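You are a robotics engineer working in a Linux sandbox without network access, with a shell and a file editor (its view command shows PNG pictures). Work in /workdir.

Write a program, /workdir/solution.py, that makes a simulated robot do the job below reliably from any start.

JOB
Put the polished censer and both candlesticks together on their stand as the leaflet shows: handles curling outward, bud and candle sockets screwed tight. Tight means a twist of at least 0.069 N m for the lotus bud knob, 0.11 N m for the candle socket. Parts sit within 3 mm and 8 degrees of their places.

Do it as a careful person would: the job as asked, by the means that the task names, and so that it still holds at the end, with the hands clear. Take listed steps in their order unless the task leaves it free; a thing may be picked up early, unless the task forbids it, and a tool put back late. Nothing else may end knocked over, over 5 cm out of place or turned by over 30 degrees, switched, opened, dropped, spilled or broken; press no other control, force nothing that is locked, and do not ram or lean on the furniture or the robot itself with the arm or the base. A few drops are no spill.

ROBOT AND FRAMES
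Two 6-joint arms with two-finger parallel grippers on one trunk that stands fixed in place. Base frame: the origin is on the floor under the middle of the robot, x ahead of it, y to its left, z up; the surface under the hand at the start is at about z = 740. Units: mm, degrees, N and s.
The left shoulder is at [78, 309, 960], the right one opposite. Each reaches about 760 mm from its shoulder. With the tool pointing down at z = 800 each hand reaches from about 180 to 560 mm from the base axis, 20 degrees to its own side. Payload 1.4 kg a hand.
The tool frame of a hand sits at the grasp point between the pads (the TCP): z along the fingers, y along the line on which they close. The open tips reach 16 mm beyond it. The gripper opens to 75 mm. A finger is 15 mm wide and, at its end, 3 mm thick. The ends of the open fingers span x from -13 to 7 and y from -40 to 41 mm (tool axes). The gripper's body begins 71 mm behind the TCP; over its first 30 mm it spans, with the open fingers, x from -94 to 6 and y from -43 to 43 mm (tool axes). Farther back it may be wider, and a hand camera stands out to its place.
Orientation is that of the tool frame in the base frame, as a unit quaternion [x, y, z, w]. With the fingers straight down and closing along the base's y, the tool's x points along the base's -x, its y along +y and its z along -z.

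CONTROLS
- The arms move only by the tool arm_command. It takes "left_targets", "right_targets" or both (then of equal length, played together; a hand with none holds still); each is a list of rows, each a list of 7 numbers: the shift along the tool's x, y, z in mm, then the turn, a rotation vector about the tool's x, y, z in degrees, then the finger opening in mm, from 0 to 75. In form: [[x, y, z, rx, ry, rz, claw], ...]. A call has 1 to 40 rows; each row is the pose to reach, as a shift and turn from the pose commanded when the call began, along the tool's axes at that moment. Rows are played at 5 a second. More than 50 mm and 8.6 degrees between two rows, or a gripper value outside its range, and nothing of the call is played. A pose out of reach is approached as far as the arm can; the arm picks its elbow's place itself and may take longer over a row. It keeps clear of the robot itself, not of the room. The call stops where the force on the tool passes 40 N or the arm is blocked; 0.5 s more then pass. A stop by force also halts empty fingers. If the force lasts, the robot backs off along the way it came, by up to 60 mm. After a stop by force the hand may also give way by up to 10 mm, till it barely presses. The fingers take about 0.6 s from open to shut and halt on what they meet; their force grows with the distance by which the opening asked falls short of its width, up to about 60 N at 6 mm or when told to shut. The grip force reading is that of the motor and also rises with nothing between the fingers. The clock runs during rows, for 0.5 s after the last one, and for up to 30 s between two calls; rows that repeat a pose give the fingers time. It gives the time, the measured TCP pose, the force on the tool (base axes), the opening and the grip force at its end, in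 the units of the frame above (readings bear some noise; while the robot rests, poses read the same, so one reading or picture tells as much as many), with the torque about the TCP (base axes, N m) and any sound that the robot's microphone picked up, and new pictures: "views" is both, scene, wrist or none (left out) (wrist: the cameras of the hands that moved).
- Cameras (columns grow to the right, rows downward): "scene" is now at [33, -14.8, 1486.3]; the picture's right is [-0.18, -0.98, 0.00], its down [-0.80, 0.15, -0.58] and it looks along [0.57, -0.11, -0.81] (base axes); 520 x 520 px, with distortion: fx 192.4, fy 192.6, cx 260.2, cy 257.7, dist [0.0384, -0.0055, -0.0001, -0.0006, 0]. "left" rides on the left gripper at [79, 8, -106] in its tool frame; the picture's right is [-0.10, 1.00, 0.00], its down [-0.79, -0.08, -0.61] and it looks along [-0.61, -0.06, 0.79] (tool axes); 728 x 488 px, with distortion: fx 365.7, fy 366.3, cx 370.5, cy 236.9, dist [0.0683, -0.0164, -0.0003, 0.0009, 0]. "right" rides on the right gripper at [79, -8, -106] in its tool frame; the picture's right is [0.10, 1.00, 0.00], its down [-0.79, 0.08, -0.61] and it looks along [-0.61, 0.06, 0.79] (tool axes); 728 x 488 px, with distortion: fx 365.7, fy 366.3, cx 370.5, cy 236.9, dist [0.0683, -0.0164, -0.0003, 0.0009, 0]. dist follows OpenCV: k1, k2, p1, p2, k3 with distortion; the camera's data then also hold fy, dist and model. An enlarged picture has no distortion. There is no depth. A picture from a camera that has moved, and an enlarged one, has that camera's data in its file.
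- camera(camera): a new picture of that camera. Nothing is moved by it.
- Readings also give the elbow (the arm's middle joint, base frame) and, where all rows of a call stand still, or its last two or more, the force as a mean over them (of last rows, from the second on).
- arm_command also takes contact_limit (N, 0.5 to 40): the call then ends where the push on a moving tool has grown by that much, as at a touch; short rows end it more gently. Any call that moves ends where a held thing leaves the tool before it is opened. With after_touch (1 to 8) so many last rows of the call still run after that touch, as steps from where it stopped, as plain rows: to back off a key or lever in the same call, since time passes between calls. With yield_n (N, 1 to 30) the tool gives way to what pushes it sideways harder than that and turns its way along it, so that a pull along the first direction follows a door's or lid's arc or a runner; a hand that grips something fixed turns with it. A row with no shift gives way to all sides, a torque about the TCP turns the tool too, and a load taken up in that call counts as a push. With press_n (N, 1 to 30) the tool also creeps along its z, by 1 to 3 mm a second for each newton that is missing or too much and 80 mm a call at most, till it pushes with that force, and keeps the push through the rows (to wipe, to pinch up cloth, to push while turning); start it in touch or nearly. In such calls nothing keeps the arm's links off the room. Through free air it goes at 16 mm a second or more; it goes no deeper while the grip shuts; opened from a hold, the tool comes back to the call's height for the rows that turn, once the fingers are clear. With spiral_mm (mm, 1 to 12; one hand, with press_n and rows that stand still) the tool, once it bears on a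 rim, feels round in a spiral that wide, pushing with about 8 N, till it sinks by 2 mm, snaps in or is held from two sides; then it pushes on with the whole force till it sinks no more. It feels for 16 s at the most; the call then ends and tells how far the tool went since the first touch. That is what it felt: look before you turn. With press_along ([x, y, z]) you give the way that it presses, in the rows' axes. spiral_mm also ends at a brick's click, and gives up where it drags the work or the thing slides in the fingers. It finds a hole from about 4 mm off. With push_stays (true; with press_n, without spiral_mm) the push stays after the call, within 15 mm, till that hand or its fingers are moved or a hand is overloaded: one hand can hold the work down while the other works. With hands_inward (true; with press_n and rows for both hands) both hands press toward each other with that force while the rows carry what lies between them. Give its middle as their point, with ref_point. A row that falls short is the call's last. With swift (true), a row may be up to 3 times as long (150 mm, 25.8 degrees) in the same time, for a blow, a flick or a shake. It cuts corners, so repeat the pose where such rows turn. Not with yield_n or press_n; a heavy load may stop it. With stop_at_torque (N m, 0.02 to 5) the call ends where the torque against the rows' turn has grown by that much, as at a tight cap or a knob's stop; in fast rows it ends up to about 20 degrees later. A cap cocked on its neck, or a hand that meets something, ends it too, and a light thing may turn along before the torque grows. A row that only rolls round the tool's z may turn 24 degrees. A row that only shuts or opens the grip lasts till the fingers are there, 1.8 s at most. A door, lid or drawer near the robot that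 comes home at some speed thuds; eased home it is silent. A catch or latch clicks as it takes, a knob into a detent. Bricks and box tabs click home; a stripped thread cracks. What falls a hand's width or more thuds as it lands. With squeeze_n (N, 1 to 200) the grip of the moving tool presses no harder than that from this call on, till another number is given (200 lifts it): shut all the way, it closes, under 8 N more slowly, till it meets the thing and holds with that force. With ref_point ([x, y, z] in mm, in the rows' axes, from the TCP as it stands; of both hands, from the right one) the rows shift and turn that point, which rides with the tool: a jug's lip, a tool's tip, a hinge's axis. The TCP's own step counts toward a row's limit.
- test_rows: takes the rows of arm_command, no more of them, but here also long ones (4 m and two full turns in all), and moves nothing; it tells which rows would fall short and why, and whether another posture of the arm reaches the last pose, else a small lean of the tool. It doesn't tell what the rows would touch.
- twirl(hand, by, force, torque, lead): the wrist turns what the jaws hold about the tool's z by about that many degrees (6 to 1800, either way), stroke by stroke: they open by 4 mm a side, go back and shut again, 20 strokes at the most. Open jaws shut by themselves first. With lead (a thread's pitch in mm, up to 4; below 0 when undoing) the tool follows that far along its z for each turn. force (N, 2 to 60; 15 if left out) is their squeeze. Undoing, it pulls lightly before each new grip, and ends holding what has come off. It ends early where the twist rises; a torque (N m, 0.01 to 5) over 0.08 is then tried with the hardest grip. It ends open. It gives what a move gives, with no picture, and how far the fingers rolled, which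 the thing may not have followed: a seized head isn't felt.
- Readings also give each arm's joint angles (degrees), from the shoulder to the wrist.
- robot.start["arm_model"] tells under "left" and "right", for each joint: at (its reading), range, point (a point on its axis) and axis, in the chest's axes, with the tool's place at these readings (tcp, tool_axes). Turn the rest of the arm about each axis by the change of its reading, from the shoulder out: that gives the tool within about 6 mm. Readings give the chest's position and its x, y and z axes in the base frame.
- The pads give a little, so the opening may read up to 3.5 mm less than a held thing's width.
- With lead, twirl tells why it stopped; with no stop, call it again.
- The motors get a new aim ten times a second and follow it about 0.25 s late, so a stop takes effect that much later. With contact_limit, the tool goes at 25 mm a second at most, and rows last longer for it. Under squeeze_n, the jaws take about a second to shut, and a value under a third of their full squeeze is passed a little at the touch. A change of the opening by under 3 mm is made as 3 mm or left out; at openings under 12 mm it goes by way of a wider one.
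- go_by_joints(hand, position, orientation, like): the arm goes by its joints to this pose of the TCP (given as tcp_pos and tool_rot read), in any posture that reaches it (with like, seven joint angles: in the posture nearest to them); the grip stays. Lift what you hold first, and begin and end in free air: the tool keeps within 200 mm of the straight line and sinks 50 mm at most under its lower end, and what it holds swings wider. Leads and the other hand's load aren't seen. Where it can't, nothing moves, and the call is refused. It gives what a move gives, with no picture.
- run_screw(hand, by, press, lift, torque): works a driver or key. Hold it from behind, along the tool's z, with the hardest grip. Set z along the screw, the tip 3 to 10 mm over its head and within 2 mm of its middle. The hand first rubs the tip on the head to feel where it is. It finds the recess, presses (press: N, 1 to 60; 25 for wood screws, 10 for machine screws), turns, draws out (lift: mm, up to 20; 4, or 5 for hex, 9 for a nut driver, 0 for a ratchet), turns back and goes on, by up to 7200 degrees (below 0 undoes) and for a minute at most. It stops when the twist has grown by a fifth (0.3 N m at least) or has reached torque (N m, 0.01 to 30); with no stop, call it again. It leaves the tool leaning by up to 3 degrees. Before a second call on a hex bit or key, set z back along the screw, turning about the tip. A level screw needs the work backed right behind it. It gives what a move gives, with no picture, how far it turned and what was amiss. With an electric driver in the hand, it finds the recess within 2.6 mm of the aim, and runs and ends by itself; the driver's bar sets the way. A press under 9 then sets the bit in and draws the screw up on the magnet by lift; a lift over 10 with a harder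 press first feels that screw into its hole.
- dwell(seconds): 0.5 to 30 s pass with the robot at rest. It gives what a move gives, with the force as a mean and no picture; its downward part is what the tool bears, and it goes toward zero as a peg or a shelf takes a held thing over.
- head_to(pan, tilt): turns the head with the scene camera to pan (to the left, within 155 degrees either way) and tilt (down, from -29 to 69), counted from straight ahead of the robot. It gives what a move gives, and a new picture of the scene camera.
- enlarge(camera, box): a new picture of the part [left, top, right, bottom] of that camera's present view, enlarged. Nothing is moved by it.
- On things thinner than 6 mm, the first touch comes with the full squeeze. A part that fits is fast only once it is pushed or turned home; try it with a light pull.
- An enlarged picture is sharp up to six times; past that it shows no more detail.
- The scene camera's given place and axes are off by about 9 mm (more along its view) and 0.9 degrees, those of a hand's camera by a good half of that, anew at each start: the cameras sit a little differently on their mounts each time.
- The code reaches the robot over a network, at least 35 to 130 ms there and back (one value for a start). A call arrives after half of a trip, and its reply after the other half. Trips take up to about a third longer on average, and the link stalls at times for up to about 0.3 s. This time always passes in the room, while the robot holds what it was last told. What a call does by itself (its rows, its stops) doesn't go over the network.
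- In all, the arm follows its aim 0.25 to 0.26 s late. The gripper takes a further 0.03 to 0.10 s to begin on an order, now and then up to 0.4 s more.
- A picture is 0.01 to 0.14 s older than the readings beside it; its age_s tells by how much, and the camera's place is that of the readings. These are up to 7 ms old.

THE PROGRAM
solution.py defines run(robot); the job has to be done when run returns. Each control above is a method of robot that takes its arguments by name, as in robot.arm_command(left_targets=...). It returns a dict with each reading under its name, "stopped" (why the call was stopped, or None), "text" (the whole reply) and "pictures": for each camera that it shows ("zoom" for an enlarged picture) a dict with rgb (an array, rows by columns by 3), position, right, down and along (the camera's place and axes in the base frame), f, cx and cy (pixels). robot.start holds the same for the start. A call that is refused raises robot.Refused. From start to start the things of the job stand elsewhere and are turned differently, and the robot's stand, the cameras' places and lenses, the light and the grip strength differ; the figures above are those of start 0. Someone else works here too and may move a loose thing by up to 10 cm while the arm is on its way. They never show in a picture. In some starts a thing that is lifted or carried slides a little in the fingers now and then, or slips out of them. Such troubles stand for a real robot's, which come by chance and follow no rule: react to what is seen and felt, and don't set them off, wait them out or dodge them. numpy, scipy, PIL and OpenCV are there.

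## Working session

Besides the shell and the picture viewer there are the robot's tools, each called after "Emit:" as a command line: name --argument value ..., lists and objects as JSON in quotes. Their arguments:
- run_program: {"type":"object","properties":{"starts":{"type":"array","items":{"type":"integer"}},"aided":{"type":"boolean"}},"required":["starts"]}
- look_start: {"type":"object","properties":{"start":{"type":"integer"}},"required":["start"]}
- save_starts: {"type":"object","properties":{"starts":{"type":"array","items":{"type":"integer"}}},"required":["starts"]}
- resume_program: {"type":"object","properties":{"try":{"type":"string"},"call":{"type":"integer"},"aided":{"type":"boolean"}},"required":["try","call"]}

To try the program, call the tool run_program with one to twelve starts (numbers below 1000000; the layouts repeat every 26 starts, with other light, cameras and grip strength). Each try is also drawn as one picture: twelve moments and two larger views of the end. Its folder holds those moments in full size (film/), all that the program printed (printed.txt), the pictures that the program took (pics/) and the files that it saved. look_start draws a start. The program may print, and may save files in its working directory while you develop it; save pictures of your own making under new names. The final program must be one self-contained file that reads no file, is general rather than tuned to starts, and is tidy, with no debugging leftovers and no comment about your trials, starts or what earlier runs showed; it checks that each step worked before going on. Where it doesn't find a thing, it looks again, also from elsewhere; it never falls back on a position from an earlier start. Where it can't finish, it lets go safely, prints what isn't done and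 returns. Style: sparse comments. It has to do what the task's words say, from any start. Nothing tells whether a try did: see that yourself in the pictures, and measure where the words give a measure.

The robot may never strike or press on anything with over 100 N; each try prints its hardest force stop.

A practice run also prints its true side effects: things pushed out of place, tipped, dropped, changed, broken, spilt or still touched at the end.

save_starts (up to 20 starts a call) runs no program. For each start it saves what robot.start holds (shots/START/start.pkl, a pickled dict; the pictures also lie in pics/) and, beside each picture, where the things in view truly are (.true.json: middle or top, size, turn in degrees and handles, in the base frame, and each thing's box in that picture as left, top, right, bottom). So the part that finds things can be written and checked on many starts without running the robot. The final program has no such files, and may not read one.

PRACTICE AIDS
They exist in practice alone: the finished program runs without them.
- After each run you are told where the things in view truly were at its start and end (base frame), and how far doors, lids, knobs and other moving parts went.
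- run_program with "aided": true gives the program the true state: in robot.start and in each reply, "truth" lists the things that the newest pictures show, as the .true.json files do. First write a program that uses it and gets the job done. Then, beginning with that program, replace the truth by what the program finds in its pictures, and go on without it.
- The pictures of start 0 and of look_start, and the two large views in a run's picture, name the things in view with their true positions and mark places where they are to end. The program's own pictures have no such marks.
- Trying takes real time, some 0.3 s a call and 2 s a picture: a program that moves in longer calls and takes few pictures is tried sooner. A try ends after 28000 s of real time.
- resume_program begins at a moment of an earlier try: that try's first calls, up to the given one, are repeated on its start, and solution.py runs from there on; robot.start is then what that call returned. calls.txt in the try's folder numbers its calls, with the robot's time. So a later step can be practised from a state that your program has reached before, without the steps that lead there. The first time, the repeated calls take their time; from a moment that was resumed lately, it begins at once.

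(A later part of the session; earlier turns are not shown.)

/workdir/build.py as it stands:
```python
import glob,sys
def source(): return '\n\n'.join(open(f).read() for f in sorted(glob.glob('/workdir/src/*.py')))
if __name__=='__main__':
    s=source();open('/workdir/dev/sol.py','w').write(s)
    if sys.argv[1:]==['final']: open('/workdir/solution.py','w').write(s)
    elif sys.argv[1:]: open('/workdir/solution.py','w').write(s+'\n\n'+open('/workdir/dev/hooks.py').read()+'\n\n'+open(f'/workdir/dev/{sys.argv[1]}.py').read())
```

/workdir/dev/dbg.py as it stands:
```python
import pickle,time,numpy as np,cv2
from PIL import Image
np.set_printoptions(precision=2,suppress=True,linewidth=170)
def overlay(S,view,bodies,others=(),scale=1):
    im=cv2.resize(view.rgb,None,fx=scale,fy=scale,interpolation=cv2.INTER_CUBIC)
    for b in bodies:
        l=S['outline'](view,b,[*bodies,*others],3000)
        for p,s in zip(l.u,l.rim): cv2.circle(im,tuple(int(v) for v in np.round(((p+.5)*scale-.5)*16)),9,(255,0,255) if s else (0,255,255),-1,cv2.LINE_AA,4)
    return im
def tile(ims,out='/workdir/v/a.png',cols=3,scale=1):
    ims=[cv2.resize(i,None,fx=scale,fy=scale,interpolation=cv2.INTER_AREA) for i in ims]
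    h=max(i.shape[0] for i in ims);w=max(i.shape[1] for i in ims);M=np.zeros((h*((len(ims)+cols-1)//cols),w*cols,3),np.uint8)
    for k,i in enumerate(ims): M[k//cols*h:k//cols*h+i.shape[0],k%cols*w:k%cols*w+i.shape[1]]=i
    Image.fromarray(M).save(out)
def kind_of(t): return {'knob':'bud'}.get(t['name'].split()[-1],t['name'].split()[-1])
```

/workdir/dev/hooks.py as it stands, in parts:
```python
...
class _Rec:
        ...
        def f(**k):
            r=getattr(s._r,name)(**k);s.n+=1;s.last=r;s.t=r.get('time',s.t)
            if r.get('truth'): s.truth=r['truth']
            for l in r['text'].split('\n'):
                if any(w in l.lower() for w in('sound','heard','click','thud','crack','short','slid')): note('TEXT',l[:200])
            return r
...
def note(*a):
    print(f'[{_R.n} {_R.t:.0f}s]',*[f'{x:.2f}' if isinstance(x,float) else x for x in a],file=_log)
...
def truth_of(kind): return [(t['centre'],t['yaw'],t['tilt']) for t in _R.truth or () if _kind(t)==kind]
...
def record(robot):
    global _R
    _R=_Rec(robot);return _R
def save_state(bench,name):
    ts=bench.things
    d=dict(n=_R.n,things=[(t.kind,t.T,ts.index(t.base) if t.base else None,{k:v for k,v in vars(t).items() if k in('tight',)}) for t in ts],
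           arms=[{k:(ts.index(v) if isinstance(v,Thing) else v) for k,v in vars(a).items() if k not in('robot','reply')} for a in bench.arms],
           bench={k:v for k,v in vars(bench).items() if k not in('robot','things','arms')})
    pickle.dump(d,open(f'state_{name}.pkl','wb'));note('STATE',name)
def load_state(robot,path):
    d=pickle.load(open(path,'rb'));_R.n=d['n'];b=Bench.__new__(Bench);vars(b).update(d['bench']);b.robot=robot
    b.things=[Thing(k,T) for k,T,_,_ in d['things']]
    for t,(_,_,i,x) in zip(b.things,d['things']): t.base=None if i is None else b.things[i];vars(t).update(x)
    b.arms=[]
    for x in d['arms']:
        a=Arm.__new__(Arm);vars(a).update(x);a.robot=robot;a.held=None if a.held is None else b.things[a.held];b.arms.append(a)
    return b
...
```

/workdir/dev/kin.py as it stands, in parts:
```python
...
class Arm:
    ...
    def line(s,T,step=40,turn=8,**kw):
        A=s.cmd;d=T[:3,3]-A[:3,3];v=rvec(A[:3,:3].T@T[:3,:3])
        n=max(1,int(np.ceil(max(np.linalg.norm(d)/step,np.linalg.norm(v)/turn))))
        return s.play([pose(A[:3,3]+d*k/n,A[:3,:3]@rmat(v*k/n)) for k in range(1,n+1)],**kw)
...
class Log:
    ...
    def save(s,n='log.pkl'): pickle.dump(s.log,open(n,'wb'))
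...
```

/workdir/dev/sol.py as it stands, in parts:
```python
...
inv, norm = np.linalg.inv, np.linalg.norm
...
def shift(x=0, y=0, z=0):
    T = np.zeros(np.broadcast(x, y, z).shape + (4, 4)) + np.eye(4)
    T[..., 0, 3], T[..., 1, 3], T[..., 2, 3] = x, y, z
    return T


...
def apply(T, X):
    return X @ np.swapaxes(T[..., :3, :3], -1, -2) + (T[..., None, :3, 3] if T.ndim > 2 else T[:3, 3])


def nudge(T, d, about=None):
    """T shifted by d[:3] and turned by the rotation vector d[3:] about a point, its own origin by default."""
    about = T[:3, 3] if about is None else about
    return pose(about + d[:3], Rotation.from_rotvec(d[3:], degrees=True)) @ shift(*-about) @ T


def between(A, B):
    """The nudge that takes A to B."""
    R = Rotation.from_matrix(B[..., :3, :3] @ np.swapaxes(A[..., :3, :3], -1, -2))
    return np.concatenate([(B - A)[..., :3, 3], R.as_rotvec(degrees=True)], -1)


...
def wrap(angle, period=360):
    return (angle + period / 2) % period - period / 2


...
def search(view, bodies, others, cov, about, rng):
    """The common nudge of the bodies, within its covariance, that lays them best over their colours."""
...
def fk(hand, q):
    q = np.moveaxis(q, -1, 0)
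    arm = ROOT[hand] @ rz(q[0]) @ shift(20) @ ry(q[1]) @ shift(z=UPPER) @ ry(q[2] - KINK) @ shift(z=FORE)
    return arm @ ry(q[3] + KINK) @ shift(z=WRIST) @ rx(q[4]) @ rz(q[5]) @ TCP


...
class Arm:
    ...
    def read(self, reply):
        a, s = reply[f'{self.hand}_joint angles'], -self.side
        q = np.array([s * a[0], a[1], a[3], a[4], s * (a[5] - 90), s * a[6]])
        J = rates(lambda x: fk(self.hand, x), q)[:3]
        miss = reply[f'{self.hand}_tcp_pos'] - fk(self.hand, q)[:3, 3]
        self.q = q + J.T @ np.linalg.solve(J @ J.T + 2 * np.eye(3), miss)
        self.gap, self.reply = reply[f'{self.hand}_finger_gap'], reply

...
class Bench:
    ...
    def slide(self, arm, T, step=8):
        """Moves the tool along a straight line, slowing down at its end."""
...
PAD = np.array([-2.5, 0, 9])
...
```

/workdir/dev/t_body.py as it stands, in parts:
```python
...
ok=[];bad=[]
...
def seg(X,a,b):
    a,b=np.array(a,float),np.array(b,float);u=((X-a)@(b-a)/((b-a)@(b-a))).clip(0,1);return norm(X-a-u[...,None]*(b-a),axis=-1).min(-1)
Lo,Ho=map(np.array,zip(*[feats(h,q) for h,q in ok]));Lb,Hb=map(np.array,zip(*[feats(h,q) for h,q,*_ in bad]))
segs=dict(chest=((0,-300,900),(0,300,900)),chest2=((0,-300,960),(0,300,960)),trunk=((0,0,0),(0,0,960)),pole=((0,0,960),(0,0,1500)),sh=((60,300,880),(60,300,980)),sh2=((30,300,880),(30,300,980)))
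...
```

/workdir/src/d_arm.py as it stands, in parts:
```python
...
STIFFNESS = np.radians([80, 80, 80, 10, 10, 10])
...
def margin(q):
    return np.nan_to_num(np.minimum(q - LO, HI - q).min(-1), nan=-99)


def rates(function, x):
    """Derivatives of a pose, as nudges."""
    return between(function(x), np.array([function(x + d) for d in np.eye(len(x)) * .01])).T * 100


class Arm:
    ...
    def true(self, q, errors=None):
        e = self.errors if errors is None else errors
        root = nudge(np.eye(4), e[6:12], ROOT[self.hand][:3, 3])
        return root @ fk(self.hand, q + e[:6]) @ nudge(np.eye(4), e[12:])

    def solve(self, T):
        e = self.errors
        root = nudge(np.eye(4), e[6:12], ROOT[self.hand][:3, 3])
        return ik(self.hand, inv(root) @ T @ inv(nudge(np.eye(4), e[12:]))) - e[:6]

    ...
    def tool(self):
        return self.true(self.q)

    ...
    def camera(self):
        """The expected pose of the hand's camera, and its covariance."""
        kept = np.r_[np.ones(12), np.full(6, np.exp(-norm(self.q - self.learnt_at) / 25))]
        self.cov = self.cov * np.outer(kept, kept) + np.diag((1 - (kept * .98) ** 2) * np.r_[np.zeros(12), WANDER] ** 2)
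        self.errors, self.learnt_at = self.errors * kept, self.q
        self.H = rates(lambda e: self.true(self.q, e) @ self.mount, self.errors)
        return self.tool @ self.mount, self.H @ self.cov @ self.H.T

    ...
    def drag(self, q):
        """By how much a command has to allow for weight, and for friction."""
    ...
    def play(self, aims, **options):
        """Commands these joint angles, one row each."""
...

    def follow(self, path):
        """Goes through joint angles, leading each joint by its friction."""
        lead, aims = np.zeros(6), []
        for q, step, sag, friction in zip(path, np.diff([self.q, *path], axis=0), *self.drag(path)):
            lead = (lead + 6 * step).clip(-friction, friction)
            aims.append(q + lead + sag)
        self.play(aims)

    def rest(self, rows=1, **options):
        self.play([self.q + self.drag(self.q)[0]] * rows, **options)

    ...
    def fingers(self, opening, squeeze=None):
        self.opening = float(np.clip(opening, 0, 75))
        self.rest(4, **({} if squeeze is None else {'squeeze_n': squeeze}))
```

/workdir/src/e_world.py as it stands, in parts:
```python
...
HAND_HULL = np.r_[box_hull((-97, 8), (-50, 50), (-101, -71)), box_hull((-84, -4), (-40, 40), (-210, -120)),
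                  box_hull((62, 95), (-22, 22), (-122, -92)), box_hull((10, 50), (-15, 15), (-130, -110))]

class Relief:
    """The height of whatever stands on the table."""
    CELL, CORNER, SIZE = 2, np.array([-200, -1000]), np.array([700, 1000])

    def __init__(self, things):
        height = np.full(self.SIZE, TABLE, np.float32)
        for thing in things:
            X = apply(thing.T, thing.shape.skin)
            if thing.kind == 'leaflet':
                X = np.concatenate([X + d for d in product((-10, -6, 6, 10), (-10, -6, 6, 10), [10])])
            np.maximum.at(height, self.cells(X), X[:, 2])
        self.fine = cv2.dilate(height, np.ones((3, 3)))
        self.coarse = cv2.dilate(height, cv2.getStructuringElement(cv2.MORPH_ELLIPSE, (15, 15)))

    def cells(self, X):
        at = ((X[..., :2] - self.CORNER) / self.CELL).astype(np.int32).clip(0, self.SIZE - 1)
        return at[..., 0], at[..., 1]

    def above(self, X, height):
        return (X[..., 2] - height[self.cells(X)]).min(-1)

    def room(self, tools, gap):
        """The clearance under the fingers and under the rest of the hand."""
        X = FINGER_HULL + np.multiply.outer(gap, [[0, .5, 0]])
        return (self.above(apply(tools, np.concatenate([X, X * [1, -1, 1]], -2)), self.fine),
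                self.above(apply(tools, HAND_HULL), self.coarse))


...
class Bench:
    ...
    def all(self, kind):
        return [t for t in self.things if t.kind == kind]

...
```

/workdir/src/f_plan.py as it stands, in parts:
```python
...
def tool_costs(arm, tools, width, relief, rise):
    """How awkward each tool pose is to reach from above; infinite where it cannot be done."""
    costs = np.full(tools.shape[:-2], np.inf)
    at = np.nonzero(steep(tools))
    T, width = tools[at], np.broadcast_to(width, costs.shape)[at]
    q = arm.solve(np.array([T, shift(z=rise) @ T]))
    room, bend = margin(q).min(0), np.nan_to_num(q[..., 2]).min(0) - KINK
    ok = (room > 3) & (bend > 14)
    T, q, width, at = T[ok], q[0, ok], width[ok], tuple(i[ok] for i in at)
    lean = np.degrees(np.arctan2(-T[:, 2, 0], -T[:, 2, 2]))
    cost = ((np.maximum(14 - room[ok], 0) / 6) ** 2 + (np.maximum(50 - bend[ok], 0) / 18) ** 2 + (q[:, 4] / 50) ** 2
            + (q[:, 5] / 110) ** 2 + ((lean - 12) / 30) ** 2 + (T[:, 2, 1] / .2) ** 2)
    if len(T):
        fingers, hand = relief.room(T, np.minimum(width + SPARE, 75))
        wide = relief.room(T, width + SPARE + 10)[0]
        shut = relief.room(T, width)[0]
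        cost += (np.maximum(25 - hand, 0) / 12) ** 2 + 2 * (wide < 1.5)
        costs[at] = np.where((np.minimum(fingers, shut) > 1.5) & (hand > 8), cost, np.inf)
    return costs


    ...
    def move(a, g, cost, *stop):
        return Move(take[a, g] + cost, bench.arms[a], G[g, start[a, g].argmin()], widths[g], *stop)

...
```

```bash
cd /workdir; cat >> dev/t_body.py <<'EOF'
print('----')
c=Counter(re.sub(r'[\d.]+','N',t)[:150] for _,_,t in o if not re.search(r'fall short: row ([\d, ]+) \(row (\d+): ([^;]*);( short by ([\d.]+))?',t))
for k,v in c.most_common(4): print(v,k)
d=seg(Ho,*segs['trunk'])
for i in np.argsort(d)[:8]: print(ok[i][0],ok[i][1].round(),d[i].round(),Ho[i][norm(Ho[i][:,:2],axis=1).argmin()].round())
EOF
OPENBLAS_NUM_THREADS=1 python dev/t_body.py | sed -n '/----/,$p'
```

```text
----
73 every row is in reach
right [ 86.   9. 113.  41.  34.  61.] 1.0 [  1.   1. 954.]
left [-86.  12. 109.  49. -38. -75.] 8.0 [  6.   4. 948.]
left [-88.  18. 100.  41. -15. -35.] 11.0 [  8.  -7. 953.]
right [ 86.   4. 122.  32.  39.  56.] 11.0 [  9.   6. 933.]
right [ 83.  14. 111.  38.  27.  55.] 13.0 [ 10.  -8. 943.]
left [-85.  14. 111.  43. -11. -42.] 15.0 [ 11.   8. 966.]
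left [-87.   6.  97.  72.  -3. -33.] 33.0 [  11.    1. 1081.]
left [-87.   9.  99.  67.  -2. -27.] 34.0 [  11.   -6. 1055.]
```

```bash
cd /workdir; cat >> dev/t_body.py <<'EOF'
print('====')
X=np.r_[Ho.reshape(-1,3),Lo.reshape(-1,3)]
im=np.zeros((2*360,4*400,3),np.uint8)
for k,z in enumerate(range(740,1140,50)):
    P=X[(X[:,2]>z)&(X[:,2]<=z+50)];o0=np.array([(k%4)*400+200,(k//4)*360+270])
    for p in P:
        u=o0+[-p[1]*.4,-p[0]*.8]
        if abs(p[1])<490 and -100<p[0]<330: im[int(u[1]),int(u[0])]=255
    for x in(0,100,200): cv2.line(im,(o0[0]-200,int(o0[1]-x*.8)),(o0[0]+200,int(o0[1]-x*.8)),(255,0,0),1)
    for y in(-300,0,300): cv2.line(im,(int(o0[0]-y*.4),o0[1]-270),(int(o0[0]-y*.4),o0[1]+80),(0,160,0),1)
    cv2.putText(im,str(z),tuple(int(v) for v in o0+[120,70]),0,.6,(255,255,0),1)
Image.fromarray(cv2.dilate(im,np.ones((2,2)))).save('/workdir/v/a.png')
EOF
OPENBLAS_NUM_THREADS=1 python dev/t_body.py >/dev/null
```

```text
(no output)
```

View /workdir/v/a.png

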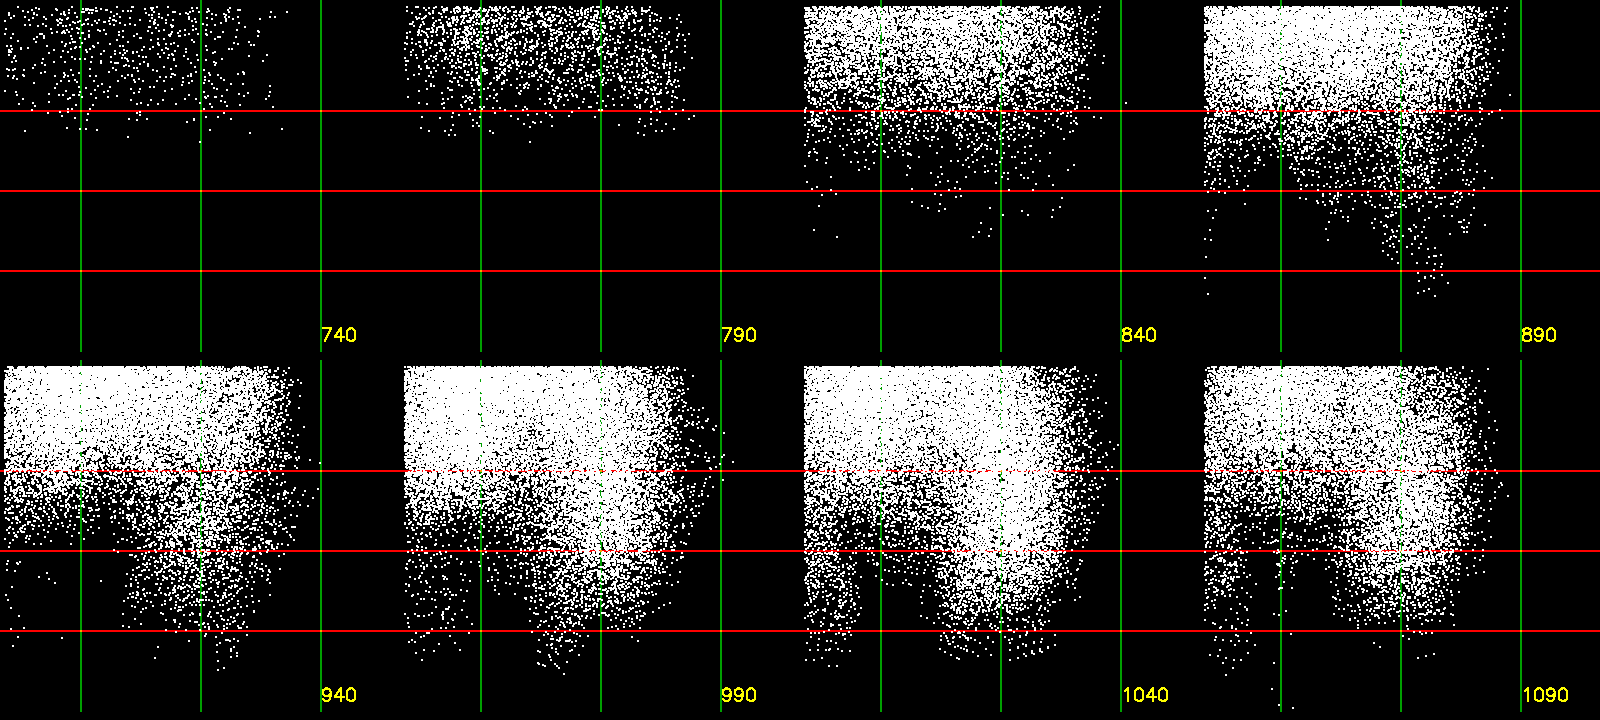

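```bash
cd /workdir; cat >> dev/t_body.py <<'EOF'
print('++++')
def slab_(H,X0,Z0): return np.maximum(H[...,0]-X0,H[...,2]-Z0).min(-1)
def shd(H):
    A=H*1;A[...,1]=abs(A[...,1]);return seg(A,(60,300,850),(60,300,1000))
Ao,Ab=np.concatenate([Ho,Lo[:,-4:]],1),np.concatenate([Hb,Lb[:,-4:]],1)
for X0,Z0,R in product((170,180,190),(870,890,910),(90,110,130)):
    fo=(slab_(Ao,X0,Z0)<0)|(shd(Ao)<R);fb=(slab_(Ab,X0,Z0)<0)|(shd(Ab)<R)
    if (~fb).sum()<8: print(X0,Z0,R,'ok rejected',fo.sum(),'bad missed',(~fb).sum())
fb=(slab_(Ab,180,890)<0)|(shd(Ab)<110)
for b,A in zip([b for b,x in zip(bad,fb) if not x],Ab[~fb]): print(b[0],b[3],b[1].round(),b[2],A[A[:,0].argmin()].round(),A[A[:,2].argmin()].round(),shd(A).round())
EOF
OPENBLAS_NUM_THREADS=1 python dev/t_body.py | sed -n '/++++/,$p'
```

```text
++++
170 890 130 ok rejected 305 bad missed 7
170 910 90 ok rejected 256 bad missed 6
170 910 110 ok rejected 299 bad missed 6
170 910 130 ok rejected 353 bad missed 4
180 870 90 ok rejected 142 bad missed 6
180 870 110 ok rejected 202 bad missed 5
180 870 130 ok rejected 272 bad missed 3
180 890 90 ok rejected 224 bad missed 4
180 890 110 ok rejected 271 bad missed 4
180 890 130 ok rejected 330 bad missed 3
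180 910 90 ok rejected 300 bad missed 3
180 910 110 ok rejected 333 bad missed 3
180 910 130 ok rejected 383 bad missed 3
190 870 90 ok rejected 176 bad missed 5
190 870 110 ok rejected 231 bad missed 4
190 870 130 ok rejected 295 bad missed 3
190 890 90 ok rejected 266 bad missed 3
190 890 110 ok rejected 311 bad missed 3
190 890 130 ok rejected 364 bad missed 3
190 910 90 ok rejected 347 bad missed 3
190 910 110 ok rejected 378 bad missed 3
190 910 130 ok rejected 420 bad missed 3
left 5 [ 17.  -3. 154.  30.  10.  96.] 4.0 [172. 380. 890.] [187. 355. 776.] 125.0
left 19 [-84.  -1. 111.  67. -22. -83.] 49.0 [ -24.   39. 1027.] [117.  70. 936.] 222.0
left 4 [ -96.   12.  100.   79.  -37. -108.] 33.0 [-56.   1. 988.] [100.  42. 938.] 244.0
left 16 [-87.  17.  90.  70. -13. -78.] 8.0 [ -45.  -55. 1033.] [ 84. -13. 935.] 206.0
```

```bash
cd /workdir; python - <<'EOF'
def sub(f,a,b):
    s=open(f).read();assert s.count(a)==1,(f,a,s.count(a));open(f,'w').write(s.replace(a,b))
sub('src/e_world.py','''class Relief:''','''def clear_of_robot(hand, q):
    """Whether the hand keeps off the robot's pedestal, mast and shoulders."""
    x, y, z = np.moveaxis(apply(fk(hand, q), np.r_[HAND_HULL[::3], [(0, 40, 16), (0, -40, 16)]]), -1, 0)
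    shoulder = norm([x - 60, abs(y) - 300, np.maximum(z - 1000, 0)], axis=0)
    return (((x > 185) | (z > 890)) & (x > 30) & (shoulder > 115)).all(-1)


class Relief:''')
sub('src/f_plan.py',"        costs[at] = np.where((np.minimum(fingers, shut) > 1.5) & (hand > 8), cost, np.inf)","        costs[at] = np.where((np.minimum(fingers, shut) > 1.5) & (hand > 8) & clear_of_robot(arm.hand, q), cost, np.inf)")
EOF
python build.py x2
```

```text
(no output)
```

Emit:
resume_program --try "runs/025_start9" --call 490 --aided true

```text
start 9: the program ran to its end; ended at 835 s after 96 calls; force stops 0; side effects: br cup1 is still touched; picture: runs/029_start9/film.png
truly, at the start (base frame, mm): altar stand middle [406.0, 67.0, 752.0], turned -80.0 degrees; censer plinth middle [584.0, 146.0, 751.0], turned 170.0 degrees; censer bowl middle [325.0, -369.0, 774.0], turned 82.0 degrees; censer lid middle [417.0, -223.0, 758.0], turned -113.0 degrees; censer handle middle [549.0, 364.0, 779.0], turned -1.0 degrees; candlestick foot middle [309.0, 387.0, 794.0], turned -98.0 degrees; candlestick stem middle [408.0, 423.0, 767.0], turned 60.0 degrees; wax dish middle [407.0, 345.0, 746.0], turned -121.0 degrees; censer handle middle [548.0, 308.0, 779.0], turned -1.0 degrees; candlestick foot middle [508.0, -301.0, 794.0], turned -130.0 degrees; candlestick stem middle [681.0, -209.0, 767.0], turned -177.0 degrees; wax dish middle [585.0, -142.0, 746.0], turned -176.0 degrees; lotus bud knob middle [570.0, 63.0, 750.0], turned 43.0 degrees; candle socket middle [288.0, 170.0, 751.0], turned 17.0 degrees; candle socket middle [273.0, -95.0, 751.0], turned -135.0 degrees; handle block middle [539.0, 337.0, 751.0], turned -91.0 degrees
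truly, at the end (base frame, mm): altar stand middle [406.0, 67.0, 752.0], turned -80.0 degrees; censer plinth middle [406.0, 68.0, 769.0], turned 100.0 degrees; censer bowl middle [406.0, 68.0, 807.0], turned 100.0 degrees; censer lid middle [406.0, 68.0, 854.0], turned -87.0 degrees; censer handle middle [549.0, 364.0, 779.0], turned -1.0 degrees; candlestick foot middle [388.0, 180.0, 812.0], turned -133.0 degrees; candlestick stem middle [388.0, 181.0, 819.0], turned 24.0 degrees; wax dish middle [388.0, 180.0, 853.0], turned -141.0 degrees; censer handle middle [416.0, 15.0, 843.0], turned -78.0 degrees; candlestick foot middle [425.0, -46.0, 812.0], turned -89.0 degrees; candlestick stem middle [425.0, -45.0, 819.0], turned -140.0 degrees; wax dish middle [424.0, -46.0, 853.0], turned -151.0 degrees; lotus bud knob middle [570.0, 63.0, 750.0], turned 43.0 degrees; candle socket middle [288.0, 170.0, 751.0], turned 17.0 degrees; candle socket middle [388.0, 180.0, 878.0], turned -51.0 degrees; handle block middle [539.0, 336.0, 751.0], turned -91.0 degrees
```

```bash
cd /workdir; cat $(ls -d runs/* | tail -1)/log.txt | cut -c1-200
```

```text
[490 0s] bring socket left 12.39 [255.53 -89.71 751.65] True
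[493 666s] look left True d [ 1.7 -0.4 -0.8  0.1 -0.1  0. ] sock0.68/0.7
[495 668s] look left True d [-0.  -0.   0.2  0.  -0.   0. ] sock0.69/0.7
[499 673s] look left True d [-0.  -0.  -0.1  0.  -0.   0. ] sock0.72/0.7
[500 674s] picked socket [0.27 0.02 0.45 0.6  0.18 0.11] 21.80 23.00
[502 676s] look left False d [-0.2  0.   0.1 -0.   0.  -0. ] 
[502 676s] held socket 0.75/0.7 seen 506 gap 21.8 d [-0.16 -0.29 -0.61  0.05 -0.41 -0.1 ]
[502 676s] TROUBLE the socket cannot be set down as it is held
[505 682s] look left True d [-0.4  0.5 -0.2 -0.   0.1  0.1] stan0.84/0.8 foot0.76/0.8
[507 686s] set down [ 0.52  4.92 -0.59  1.12  0.58  0.34] 3 0.43 [ 277.49 -102.97  750.91]
[520 698s] survey gone [('socket', np.float64(0.29), np.float64(0.21))] new ['sock'] missing []
[520 698s] [([288.0, 170.0, 751.0], 17.0, 87), ([284.0, -95.0, 751.0], -147.0, 88)]
[520 698s] bring socket left 15.01 [266.92 -89.48 751.7 ] True
[522 729s] look left True d [ 0.5 -1.6  1.8 -0.1 -0.1 -0.2] stan0.80/0.8 foot0.79/0.6 sock0.76/0.9
[524 731s] look left True d [ 0.1  0.3  0.1 -0.   0.   0. ] stan0.86/0.7 sock0.73/0.7
[528 735s] look left True d [-0.1  0.  -0.2  0.   0.1  0. ] stan0.87/0.8 sock0.75/0.6
[529 737s] picked socket [-1.01  1.26  0.26  0.32  0.96  0.28] 21.40 23.00
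[531 738s] look left True d [-0.2  0.1 -0.5  0.   0.1  0.1] stan0.86/0.9 foot0.67/0.7
[531 738s] held socket 0.80/0.9 seen 431 gap 21.4 d [ 0.56 -0.21 -0.9  -0.07 -0.2  -0.5 ]
[533 740s] look left True d [ 0.3 -0.1  0.2 -0.  -0.1 -0.1] stan0.79/0.9 foot0.81/0.6
[537 746s] set down [-0.98  1.4  -0.59  0.68  0.3  -0.03] 3 15.01 [ 307.49 -132.97  750.91]
[540 750s] [([288.0, 170.0, 751.0], 17.0, 87), ([318.0, -124.0, 751.0], -146.0, 88)]
[540 750s] bring socket left 9.77 [ 298.96 -118.5   751.7 ] True
[542 773s] look left True d [ 0.2  0.3 -0.9 -0.  -0.1  0.1] stan0.90/0.5 sock0.72/0.7
[544 775s] look left True d [-0.3 -0.3 -0.1 -0.  -0.  -0. ] stan0.88/0.5 sock0.78/0.8
[547 778s] look left True d [-0.1 -0.1 -0.1 -0.   0.   0. ] stan0.88/0.5 sock0.78/0.8
[548 780s] picked socket [ 0.17 -0.89  1.83  0.3   0.07 -0.25] 21.10 23.00
[550 782s] look left True d [-0.1  0.1 -0.6 -0.1  0.1  0. ] stan0.89/0.6 foot0.71/0.8
[550 782s] held socket 0.82/0.8 seen 486 gap 21.1 d [-1.48 -0.09 -0.26 -0.09 -0.81 -0.18]
[552 790s] look left True d [ 2.2 -0.2  0.  -0.  -0.1  0.1] stan0.75/1.0 foot0.45/0.6 sock0.56/0.8
[556 796s] set down [-6.12  0.63  2.07  0.05  3.    0.04] 1 8.84 [300. 300. 740.]
[559 800s] [([288.0, 170.0, 751.0], 17.0, 87), ([317.0, 293.0, 755.0], -29.0, 0)]
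[559 800s] bring socket left 0.10 [294.52 300.64 755.  ] False
[561 804s] look left True d [-1.7  0.7 -0.3  0.  -0.   0. ] stan0.53/0.6 plin0.59/0.3 stem0.36/0.5 foot0.36/0.4 sock0.70/0.9 sock0.76/0.5
[563 806s] look left True d [ 0.1  0.1 -0.2  0.   0.1 -0.1] stan0.62/0.7 foot0.34/0.4 sock0.83/1.0 sock0.77/0.6
[570 814s] look left True d [-0.1 -0.3 -0.  -0.1  0.  -0.1] stan0.65/0.7 sock0.90/1.0 sock0.77/0.6
[571 816s] picked socket [ 0.22 -0.68 -0.1  -0.07  0.87 -0.18] 21.10 23.00
[573 818s] look left True d [-0.1  0.3 -0.   0.1  0.1 -0. ] stan0.67/0.6 plin0.61/0.1 foot0.61/0.7 sock0.72/0.9
[573 818s] held socket 0.85/0.7 seen 355 gap 21.1 d [-0.48 -0.15 -0.43 -0.68 -0.41  0.11]
[575 822s] look left True d [ 0.7  0.5  1.4 -0.1 -0.3  0.3] bloc0.71/0.9 stan0.62/0.6 hand0.48/0.7 hand0.59/1.0 stem0.45/0.8 plin0.45/0.9 dish0.39/0.5 foot0.38/0.8 stem0.73/0.0 lid0.52/0.5 dish0.70/0.
[575 822s] held socket 0.75/0.4 seen 357 gap 21.1 d [ 0.06 -0.02 -0.06 -0.07 -0.07  0.01]
[577 824s] look left True d [-0.  -0.3 -0.2 -0.   0.  -0. ] bloc0.73/0.8 stan0.63/0.4 hand0.54/0.6 stem0.65/0.9 plin0.43/0.8 dish0.47/0.6 foot0.29/0.7 stem0.75/0.0 lid0.57/0.5 dish0.72/0.4 bowl0.51/0.
[577 824s] held socket 0.70/0.5 seen 356 gap 21.1 d [-0.08 -0.05 -0.04  0.   -0.31  0.  ]
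[577 824s] over [ 1.88  0.35  6.04 -0.06 -0.62  0.02]
[584 834s] trimmed [ 0.    0.94  0.    0.03 -0.02  0.  ]
[585 835s] entry [-0.16  0.85 -3.98 -0.16  1.16  0.17]
[586 835s] look left True d [ 0.  -0.5  0.3  0.  -0.  -0.1] bloc0.71/0.8 stan0.61/0.4 hand0.54/0.5 stem0.64/0.9 plin0.50/0.6 dish0.57/0.5 foot0.29/0.6 stem0.75/0.0 lid0.63/0.5 dish0.73/0.4 bowl0.51/0.
[586 835s] held socket 0.71/0.5 seen 358 gap 21.1 d [ 0.16  0.09 -0.03 -0.04  0.35  0.01]
[586 835s] entry [-0.2  -0.67 -3.73  0.08  1.4  -0.08]
[586 835s] [([288.0, 170.0, 751.0], 17.0, 87), ([388.0, 180.0, 878.0], -51.0, 1)]
[586 835s] STATE in
```

```bash
cd /workdir; python - <<'EOF'
def sub(f,a,b):
    s=open(f).read();assert s.count(a)==1,(f,a,s.count(a));open(f,'w').write(s.replace(a,b))
sub('src/d_arm.py','''    def follow(self, path):
        """Goes through joint angles, leading each joint by its friction."""
        lead, aims = np.zeros(6), []
        for q, step, sag, friction in zip(path, np.diff([self.q, *path], axis=0), *self.drag(path)):
            lead = (lead + 6 * step).clip(-friction, friction)
            aims.append(q + lead + sag)
        self.play(aims)
''','''    def follow(self, path, push=0):
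        """Goes through joint angles, leading each joint by its friction; push is a downward force on the pads."""
        lead, aims = np.zeros(6), []
        for q, step, sag, friction in zip(path, np.diff([self.q, *path], axis=0), *self.drag(path)):
            lead = (lead + 6 * step).clip(-friction, friction)
            aims.append(q + lead + sag + (push * self.pushing(q) if push else 0))
        self.play(aims)

    def pushing(self, q):
        """How far the commands have to lie beyond the joints for each newton of downward push."""
        return -np.degrees(rates(lambda x: self.true(x) @ shift(*PAD), q)[2]) / 1000 / STIFFNESS
''')
EOF
cat > dev/x2.py <<'EOF'
def tr(kind,near):
    c=[t for t in truth_of(kind)]
    return min(c,key=lambda t:norm(np.array(t[0][:2])-near[:2])) if c else None
def run(robot):
    robot=record(robot);B=load_state(robot,'/workdir/runs/029_start9/state_in.pkl')
    arm=B.arms[0];thing=arm.held;base=thing.base;width=arm.gap
    T0=arm.tool;centre=(arm.tool@arm.grip)[:3,3];G=inv(T0)@shift(*centre)
    def at(a,dz=0): return nudge(T0,np.array([0,0,dz,0,0,a]),centre)
    angles=np.arange(-120,121,5);ok=margin(arm.solve(np.array([at(a) for a in angles])))>6
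    note('range',angles[ok].min(),angles[ok].max(),arm.q)
    hi,lo=min(angles[ok].max(),60),max(angles[ok].min(),-60);now=0;dz=0
    for n in range(16):
        arm.follow(arm.solve(np.array([at(a,dz) for a in np.r_[np.arange(now,lo,-7.),lo,lo]])),3)
        lag=(arm.aim-arm.q-arm.drag(arm.q)[0]-3*arm.pushing(arm.q))
        d=(arm.tool@G)[:3,3]-centre;dz=d[2]
        note('stroke',n,'d',d,'lag',lag,'tq',arm.reply['left_torque'],arm.reply['left_force'])
        arm.held=None;arm.rest(2);arm.fingers(width+16)
        arm.follow(arm.solve(np.array([at(a,dz) for a in np.r_[np.arange(lo,hi,7.),hi,hi]])));now=hi
        note('  back',(arm.tool@G)[:3,3]-centre)
        robot.camera(camera='left')
        note('  ',*[(k[:2],*tr(k,centre)) for k in('socket','dish','foot') if tr(k,centre)])
        save_state(B,f's{n}')
        arm.fingers(0,20)
EOF
python build.py x2
```

```text
(no output)
```

Emit:
resume_program --try "runs/029_start9" --call 586 --aided true

```text
start 9: the program ran to its end; ended at 1052 s after 96 calls; force stops 0; side effects: br dish0 is still touched; br cup1 is still touched; picture: runs/030_start9/film.png
truly, at the start (base frame, mm): altar stand middle [406.0, 67.0, 752.0], turned -80.0 degrees; censer plinth middle [584.0, 146.0, 751.0], turned 170.0 degrees; censer bowl middle [325.0, -369.0, 774.0], turned 82.0 degrees; censer lid middle [417.0, -223.0, 758.0], turned -113.0 degrees; censer handle middle [549.0, 364.0, 779.0], turned -1.0 degrees; candlestick foot middle [309.0, 387.0, 794.0], turned -98.0 degrees; candlestick stem middle [408.0, 423.0, 767.0], turned 60.0 degrees; wax dish middle [407.0, 345.0, 746.0], turned -121.0 degrees; censer handle middle [548.0, 308.0, 779.0], turned -1.0 degrees; candlestick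 foot middle [508.0, -301.0, 794.0], turned -130.0 degrees; candlestick stem middle [681.0, -209.0, 767.0], turned -177.0 degrees; wax dish middle [585.0, -142.0, 746.0], turned -176.0 degrees; lotus bud knob middle [570.0, 63.0, 750.0], turned 43.0 degrees; candle socket middle [288.0, 170.0, 751.0], turned 17.0 degrees; candle socket middle [273.0, -95.0, 751.0], turned -135.0 degrees; handle block middle [539.0, 337.0, 751.0], turned -91.0 degrees
truly, at the end (base frame, mm): altar stand middle [406.0, 67.0, 752.0], turned -80.0 degrees; censer plinth middle [407.0, 68.0, 769.0], turned 100.0 degrees; censer bowl middle [406.0, 68.0, 807.0], turned 100.0 degrees; censer lid middle [406.0, 68.0, 854.0], turned -88.0 degrees; censer handle middle [549.0, 364.0, 779.0], turned -1.0 degrees; candlestick foot middle [387.0, 181.0, 813.0], turned -137.0 degrees; candlestick stem middle [387.0, 182.0, 820.0], turned 19.0 degrees; wax dish middle [388.0, 181.0, 854.0], turned -144.0 degrees; censer handle middle [416.0, 15.0, 843.0], turned -78.0 degrees; candlestick foot middle [425.0, -46.0, 812.0], turned -89.0 degrees; wax dish middle [424.0, -46.0, 853.0], turned -152.0 degrees; lotus bud knob middle [570.0, 63.0, 750.0], turned 43.0 degrees; candle socket middle [288.0, 170.0, 751.0], turned 17.0 degrees; candle socket middle [387.0, 181.0, 872.0], turned -68.0 degrees; handle block middle [539.0, 336.0, 751.0], turned -91.0 degrees; censer leaflet middle [765.0, 134.0, 873.0], turned -87.0 degrees
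```

```bash
cd /workdir; grep -v STATE $(ls -d runs/* | tail -1)/log.txt | cut -c1-200
```

```text
[586 0s] range -115 110 [-21.13  18.86 102.92  46.88  -0.69  -0.2 ]
[587 838s] stroke 0 d [-1.63 -1.98 -1.55] lag [-0.4  -0.8   0.96  0.36 -0.1   0.99] tq [-0.02, -0.12, 0.11] [4.7, -2.2, 2.9]
[590 846s]   back [ 1.24  0.66 -0.45]
[591 846s]    ('so', [387.0, 181.0, 876.0], -110.0, 0) ('di', [387.0, 182.0, 853.0], -142.0, 0) ('fo', [387.0, 181.0, 812.0], -134.0, 0)
[593 852s] stroke 1 d [-1.38 -1.09 -1.91] lag [-0.21 -0.77  1.15  0.06  0.48  0.98] tq [0.0, -0.16, 0.15] [3.9, -1.6, 4.2]
[596 859s]   back [ 0.69  0.47 -1.16]
[597 859s]    ('so', [388.0, 181.0, 875.0], 130.0, 0) ('di', [389.0, 181.0, 853.0], -145.0, 0) ('fo', [388.0, 181.0, 812.0], -137.0, 0)
[599 866s] stroke 2 d [-2.03  0.59 -2.68] lag [-0.31 -0.74  1.   -0.01  0.66  0.88] tq [0.07, -0.18, 0.12] [4.2, -0.5, 2.9]
[602 873s]   back [ 0.99  1.15 -2.45]
[603 873s]    ('so', [388.0, 181.0, 875.0], 11.0, 0) ('di', [389.0, 181.0, 853.0], -145.0, 0) ('fo', [388.0, 181.0, 812.0], -137.0, 0)
[605 879s] stroke 3 d [-1.07  0.27 -3.66] lag [-0.39 -1.07  1.41 -0.18  0.56  0.98] tq [0.07, -0.14, 0.08] [3.9, -1.2, 4.4]
[608 886s]   back [ 0.44  1.74 -3.24]
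[609 886s]    ('so', [388.0, 181.0, 875.0], -107.0, 0) ('di', [389.0, 181.0, 853.0], -145.0, 0) ('fo', [388.0, 181.0, 812.0], -137.0, 0)
[611 893s] stroke 4 d [-1.35 -0.15 -4.53] lag [-0.31 -0.77  1.03  0.16  0.57  0.99] tq [-0.01, -0.13, 0.12] [4.2, -1.9, 5.0]
[614 900s]   back [ 0.75  1.22 -4.4 ]
[615 900s]    ('so', [388.0, 181.0, 874.0], 133.0, 0) ('di', [389.0, 181.0, 853.0], -146.0, 0) ('fo', [388.0, 181.0, 812.0], -137.0, 0)
[617 906s] stroke 5 d [-1.62  0.24 -5.26] lag [-0.24 -0.7   0.95  0.16  0.77  1.09] tq [0.04, -0.14, 0.06] [4.1, -1.9, 3.5]
[620 914s]   back [ 1.02  1.68 -5.22]
[621 914s]    ('so', [388.0, 181.0, 874.0], 14.0, 0) ('di', [389.0, 181.0, 853.0], -146.0, 0) ('fo', [388.0, 181.0, 812.0], -138.0, 0)
[623 920s] stroke 6 d [-1.62 -0.46 -6.28] lag [-0.4  -0.76  0.99  0.15  0.28  0.78] tq [0.03, -0.13, 0.07] [1.3, -1.6, 3.8]
[626 927s]   back [ 0.3   1.66 -5.86]
[627 927s]    ('so', [388.0, 181.0, 874.0], -105.0, 0) ('di', [389.0, 181.0, 853.0], -146.0, 0) ('fo', [388.0, 181.0, 812.0], -138.0, 0)
[629 934s] stroke 7 d [-1.21 -0.11 -7.18] lag [-0.42 -0.76  1.02  0.16  0.38  0.77] tq [-0.01, -0.15, 0.1] [2.6, -0.4, 3.7]
[632 941s]   back [ 1.59  1.67 -6.36]
[633 941s]    ('so', [388.0, 181.0, 874.0], 135.0, 0) ('di', [388.0, 182.0, 853.0], -148.0, 0) ('fo', [388.0, 181.0, 812.0], -140.0, 0)
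[635 947s] stroke 8 d [-1.53  0.12 -7.98] lag [-0.35 -0.86  1.16 -0.03  0.54  0.98] tq [0.1, -0.12, 0.11] [3.6, -1.3, 4.1]
[638 955s]   back [ 2.1   1.92 -7.46]
[639 955s]    ('so', [388.0, 181.0, 873.0], 16.0, 0) ('di', [388.0, 182.0, 853.0], -148.0, 0) ('fo', [388.0, 181.0, 812.0], -140.0, 0)
[641 961s] stroke 9 d [-2.08 -1.5  -8.5 ] lag [-0.25 -0.66  0.98  0.17  0.25  1.18] tq [0.08, -0.12, 0.12] [4.3, -2.4, 4.3]
[644 968s]   back [-0.27  1.89 -8.98]
[645 968s]    ('so', [388.0, 181.0, 873.0], -103.0, 0) ('di', [388.0, 182.0, 853.0], -149.0, 0) ('fo', [388.0, 181.0, 812.0], -141.0, 0)
[647 974s] stroke 10 d [-1.54  0.25 -9.96] lag [-0.29 -0.72  0.82  0.32  0.65  0.78] tq [0.04, -0.13, 0.08] [4.4, -1.4, 2.7]
[650 982s]   back [ 1.04  1.59 -9.29]
[651 982s]    ('so', [388.0, 181.0, 873.0], 137.0, 0) ('di', [388.0, 181.0, 853.0], -148.0, 0) ('fo', [388.0, 181.0, 812.0], -141.0, 0)
[653 988s] stroke 11 d [ -1.15  -0.52 -10.51] lag [-0.33 -0.77  1.11  0.14  0.48  1.17] tq [0.03, -0.15, 0.09] [1.9, -1.2, 3.9]
[656 996s]   back [ 0.6   1.46 -9.98]
[657 996s]    ('so', [388.0, 181.0, 872.0], 19.0, 0) ('di', [389.0, 181.0, 853.0], -148.0, 0) ('fo', [388.0, 181.0, 812.0], -142.0, 0)
[659 1002s] stroke 12 d [ -3.27   0.29 -11.26] lag [-0.41 -0.89  1.23 -0.33  0.38  1.66] tq [0.08, -0.08, 0.23] [3.6, -1.5, 4.3]
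[662 1009s]   back [ -0.36   1.78 -11.04]
[663 1009s]    ('so', [387.0, 181.0, 872.0], -97.0, 0) ('di', [387.0, 181.0, 853.0], -174.0, 0) ('fo', [387.0, 181.0, 812.0], -167.0, 0)
[665 1016s] stroke 13 d [ -2.09  -0.63 -12.41] lag [-0.31 -0.69  0.86  0.27  0.38  1.17] tq [0.08, -0.07, 0.15] [4.0, -1.4, 3.4]
[668 1024s]   back [ -0.39   2.03 -11.83]
[669 1024s]    ('so', [387.0, 182.0, 872.0], 157.0, 0) ('di', [386.0, 181.0, 853.0], 80.0, 0) ('fo', [387.0, 182.0, 812.0], 87.0, 0)
[671 1030s] stroke 14 d [ -3.22  -0.56 -13.39] lag [-0.29 -0.87  1.15 -0.16  0.36  1.67] tq [0.09, -0.13, 0.2] [3.5, -2.5, 1.9]
[674 1037s]   back [ -1.23   2.74 -13.71]
[675 1037s]    ('so', [387.0, 181.0, 872.0], 44.0, 0) ('di', [386.0, 182.0, 853.0], -32.0, 0) ('fo', [387.0, 181.0, 812.0], -26.0, 0)
[677 1044s] stroke 15 d [ -2.16  -0.37 -14.6 ] lag [-0.31 -0.67  0.82  0.32  0.47  1.46] tq [0.09, -0.1, 0.19] [4.4, -1.9, 3.9]
[680 1051s]   back [ -0.04   2.37 -14.42]
[681 1051s]    ('so', [387.0, 181.0, 872.0], -68.0, 0) ('di', [387.0, 181.0, 853.0], -144.0, 0) ('fo', [387.0, 181.0, 812.0], -137.0, 0)
```

```bash
cd /workdir
cat > dev/x2.py <<'EOF'
def tr(kind,near):
    c=[t for t in truth_of(kind)]
    return min(c,key=lambda t:norm(np.array(t[0][:2])-near[:2])) if c else None
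def run(robot):
    robot=record(robot);B=load_state(robot,'/workdir/runs/030_start9/state_s11.pkl')
    arm=B.arms[0];thing=[t for t in B.all('socket') if t.base][0]
    B.slide(arm,shift(-.6,-1.4,5)@arm.tool)
    centre=thing.T[:3,3];T0=arm.tool
    def at(a,dz=0): return nudge(T0,np.array([0,0,dz,0,0,a]),centre)
    def rep(a,F):
        lag=(arm.aim-arm.q-arm.drag(arm.q)[0]-F*arm.pushing(arm.q));r=arm.reply
        robot.camera(camera='left');s,f=tr('socket',centre),tr('foot',centre)
        note(a,F,'d',between(at(a),arm.tool).round(1),'lag',lag[3:],'tq',r['left_torque'][2],r['left_force'],s[0],s[1],f[1],s[2],'rel',wrap(s[1]-f[1]))
    arm.fingers(0,200);rep(0,0)
    arm.follow(arm.solve(np.array([at(a) for a in np.r_[np.arange(0,-70,-7.),-70,-70]])),3);rep(-70,3)
    for F in(8,14,20):
        arm.follow(arm.solve(np.array([at(-70)]*3)),F);rep(-70,F)
    for a in range(-74,-130,-4):
        arm.follow(arm.solve(np.array([at(a+2),at(a),at(a)])),20);rep(a,20)
    for F in(14,8,3):
        arm.follow(arm.solve(np.array([at(a)]*2)),F)
    arm.rest(2);arm.fingers(38);rep(a,0)
EOF
python build.py x2
```

```text
(no output)
```

Emit:
resume_program --try "runs/030_start9" --call 657 --aided true

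```text
start 9: the program ran to its end; ended at 1029 s after 45 calls; force stops 0; side effects: none; picture: runs/031_start9/film.png
truly, at the start (base frame, mm): altar stand middle [406.0, 67.0, 752.0], turned -80.0 degrees; censer plinth middle [584.0, 146.0, 751.0], turned 170.0 degrees; censer bowl middle [325.0, -369.0, 774.0], turned 82.0 degrees; censer lid middle [417.0, -223.0, 758.0], turned -113.0 degrees; censer handle middle [549.0, 364.0, 779.0], turned -1.0 degrees; candlestick foot middle [309.0, 387.0, 794.0], turned -98.0 degrees; candlestick stem middle [408.0, 423.0, 767.0], turned 60.0 degrees; wax dish middle [407.0, 345.0, 746.0], turned -121.0 degrees; censer handle middle [548.0, 308.0, 779.0], turned -1.0 degrees; candlestick foot middle [508.0, -301.0, 794.0], turned -130.0 degrees; candlestick stem middle [681.0, -209.0, 767.0], turned -177.0 degrees; wax dish middle [585.0, -142.0, 746.0], turned -176.0 degrees; lotus bud knob middle [570.0, 63.0, 750.0], turned 43.0 degrees; candle socket middle [288.0, 170.0, 751.0], turned 17.0 degrees; candle socket middle [273.0, -95.0, 751.0], turned -135.0 degrees; handle block middle [539.0, 337.0, 751.0], turned -91.0 degrees
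truly, at the end (base frame, mm): altar stand middle [406.0, 67.0, 752.0], turned -80.0 degrees; censer plinth middle [407.0, 68.0, 769.0], turned 100.0 degrees; censer bowl middle [406.0, 68.0, 807.0], turned 100.0 degrees; censer lid middle [406.0, 68.0, 854.0], turned -88.0 degrees; candlestick foot middle [387.0, 182.0, 812.0], turned -166.0 degrees; candlestick stem middle [388.0, 182.0, 819.0], turned -10.0 degrees; wax dish middle [387.0, 181.0, 853.0], turned -173.0 degrees; censer handle middle [416.0, 15.0, 843.0], turned -78.0 degrees; candlestick foot middle [425.0, -46.0, 812.0], turned -89.0 degrees; candlestick stem middle [425.0, -45.0, 819.0], turned -140.0 degrees; wax dish middle [424.0, -46.0, 853.0], turned -152.0 degrees; lotus bud knob middle [570.0, 63.0, 750.0], turned 43.0 degrees; candle socket middle [288.0, 170.0, 751.0], turned 17.0 degrees; candle socket middle [387.0, 182.0, 872.0], turned -105.0 degrees; handle block middle [539.0, 336.0, 751.0], turned -91.0 degrees; censer leaflet middle [765.0, 134.0, 873.0], turned -87.0 degrees
```

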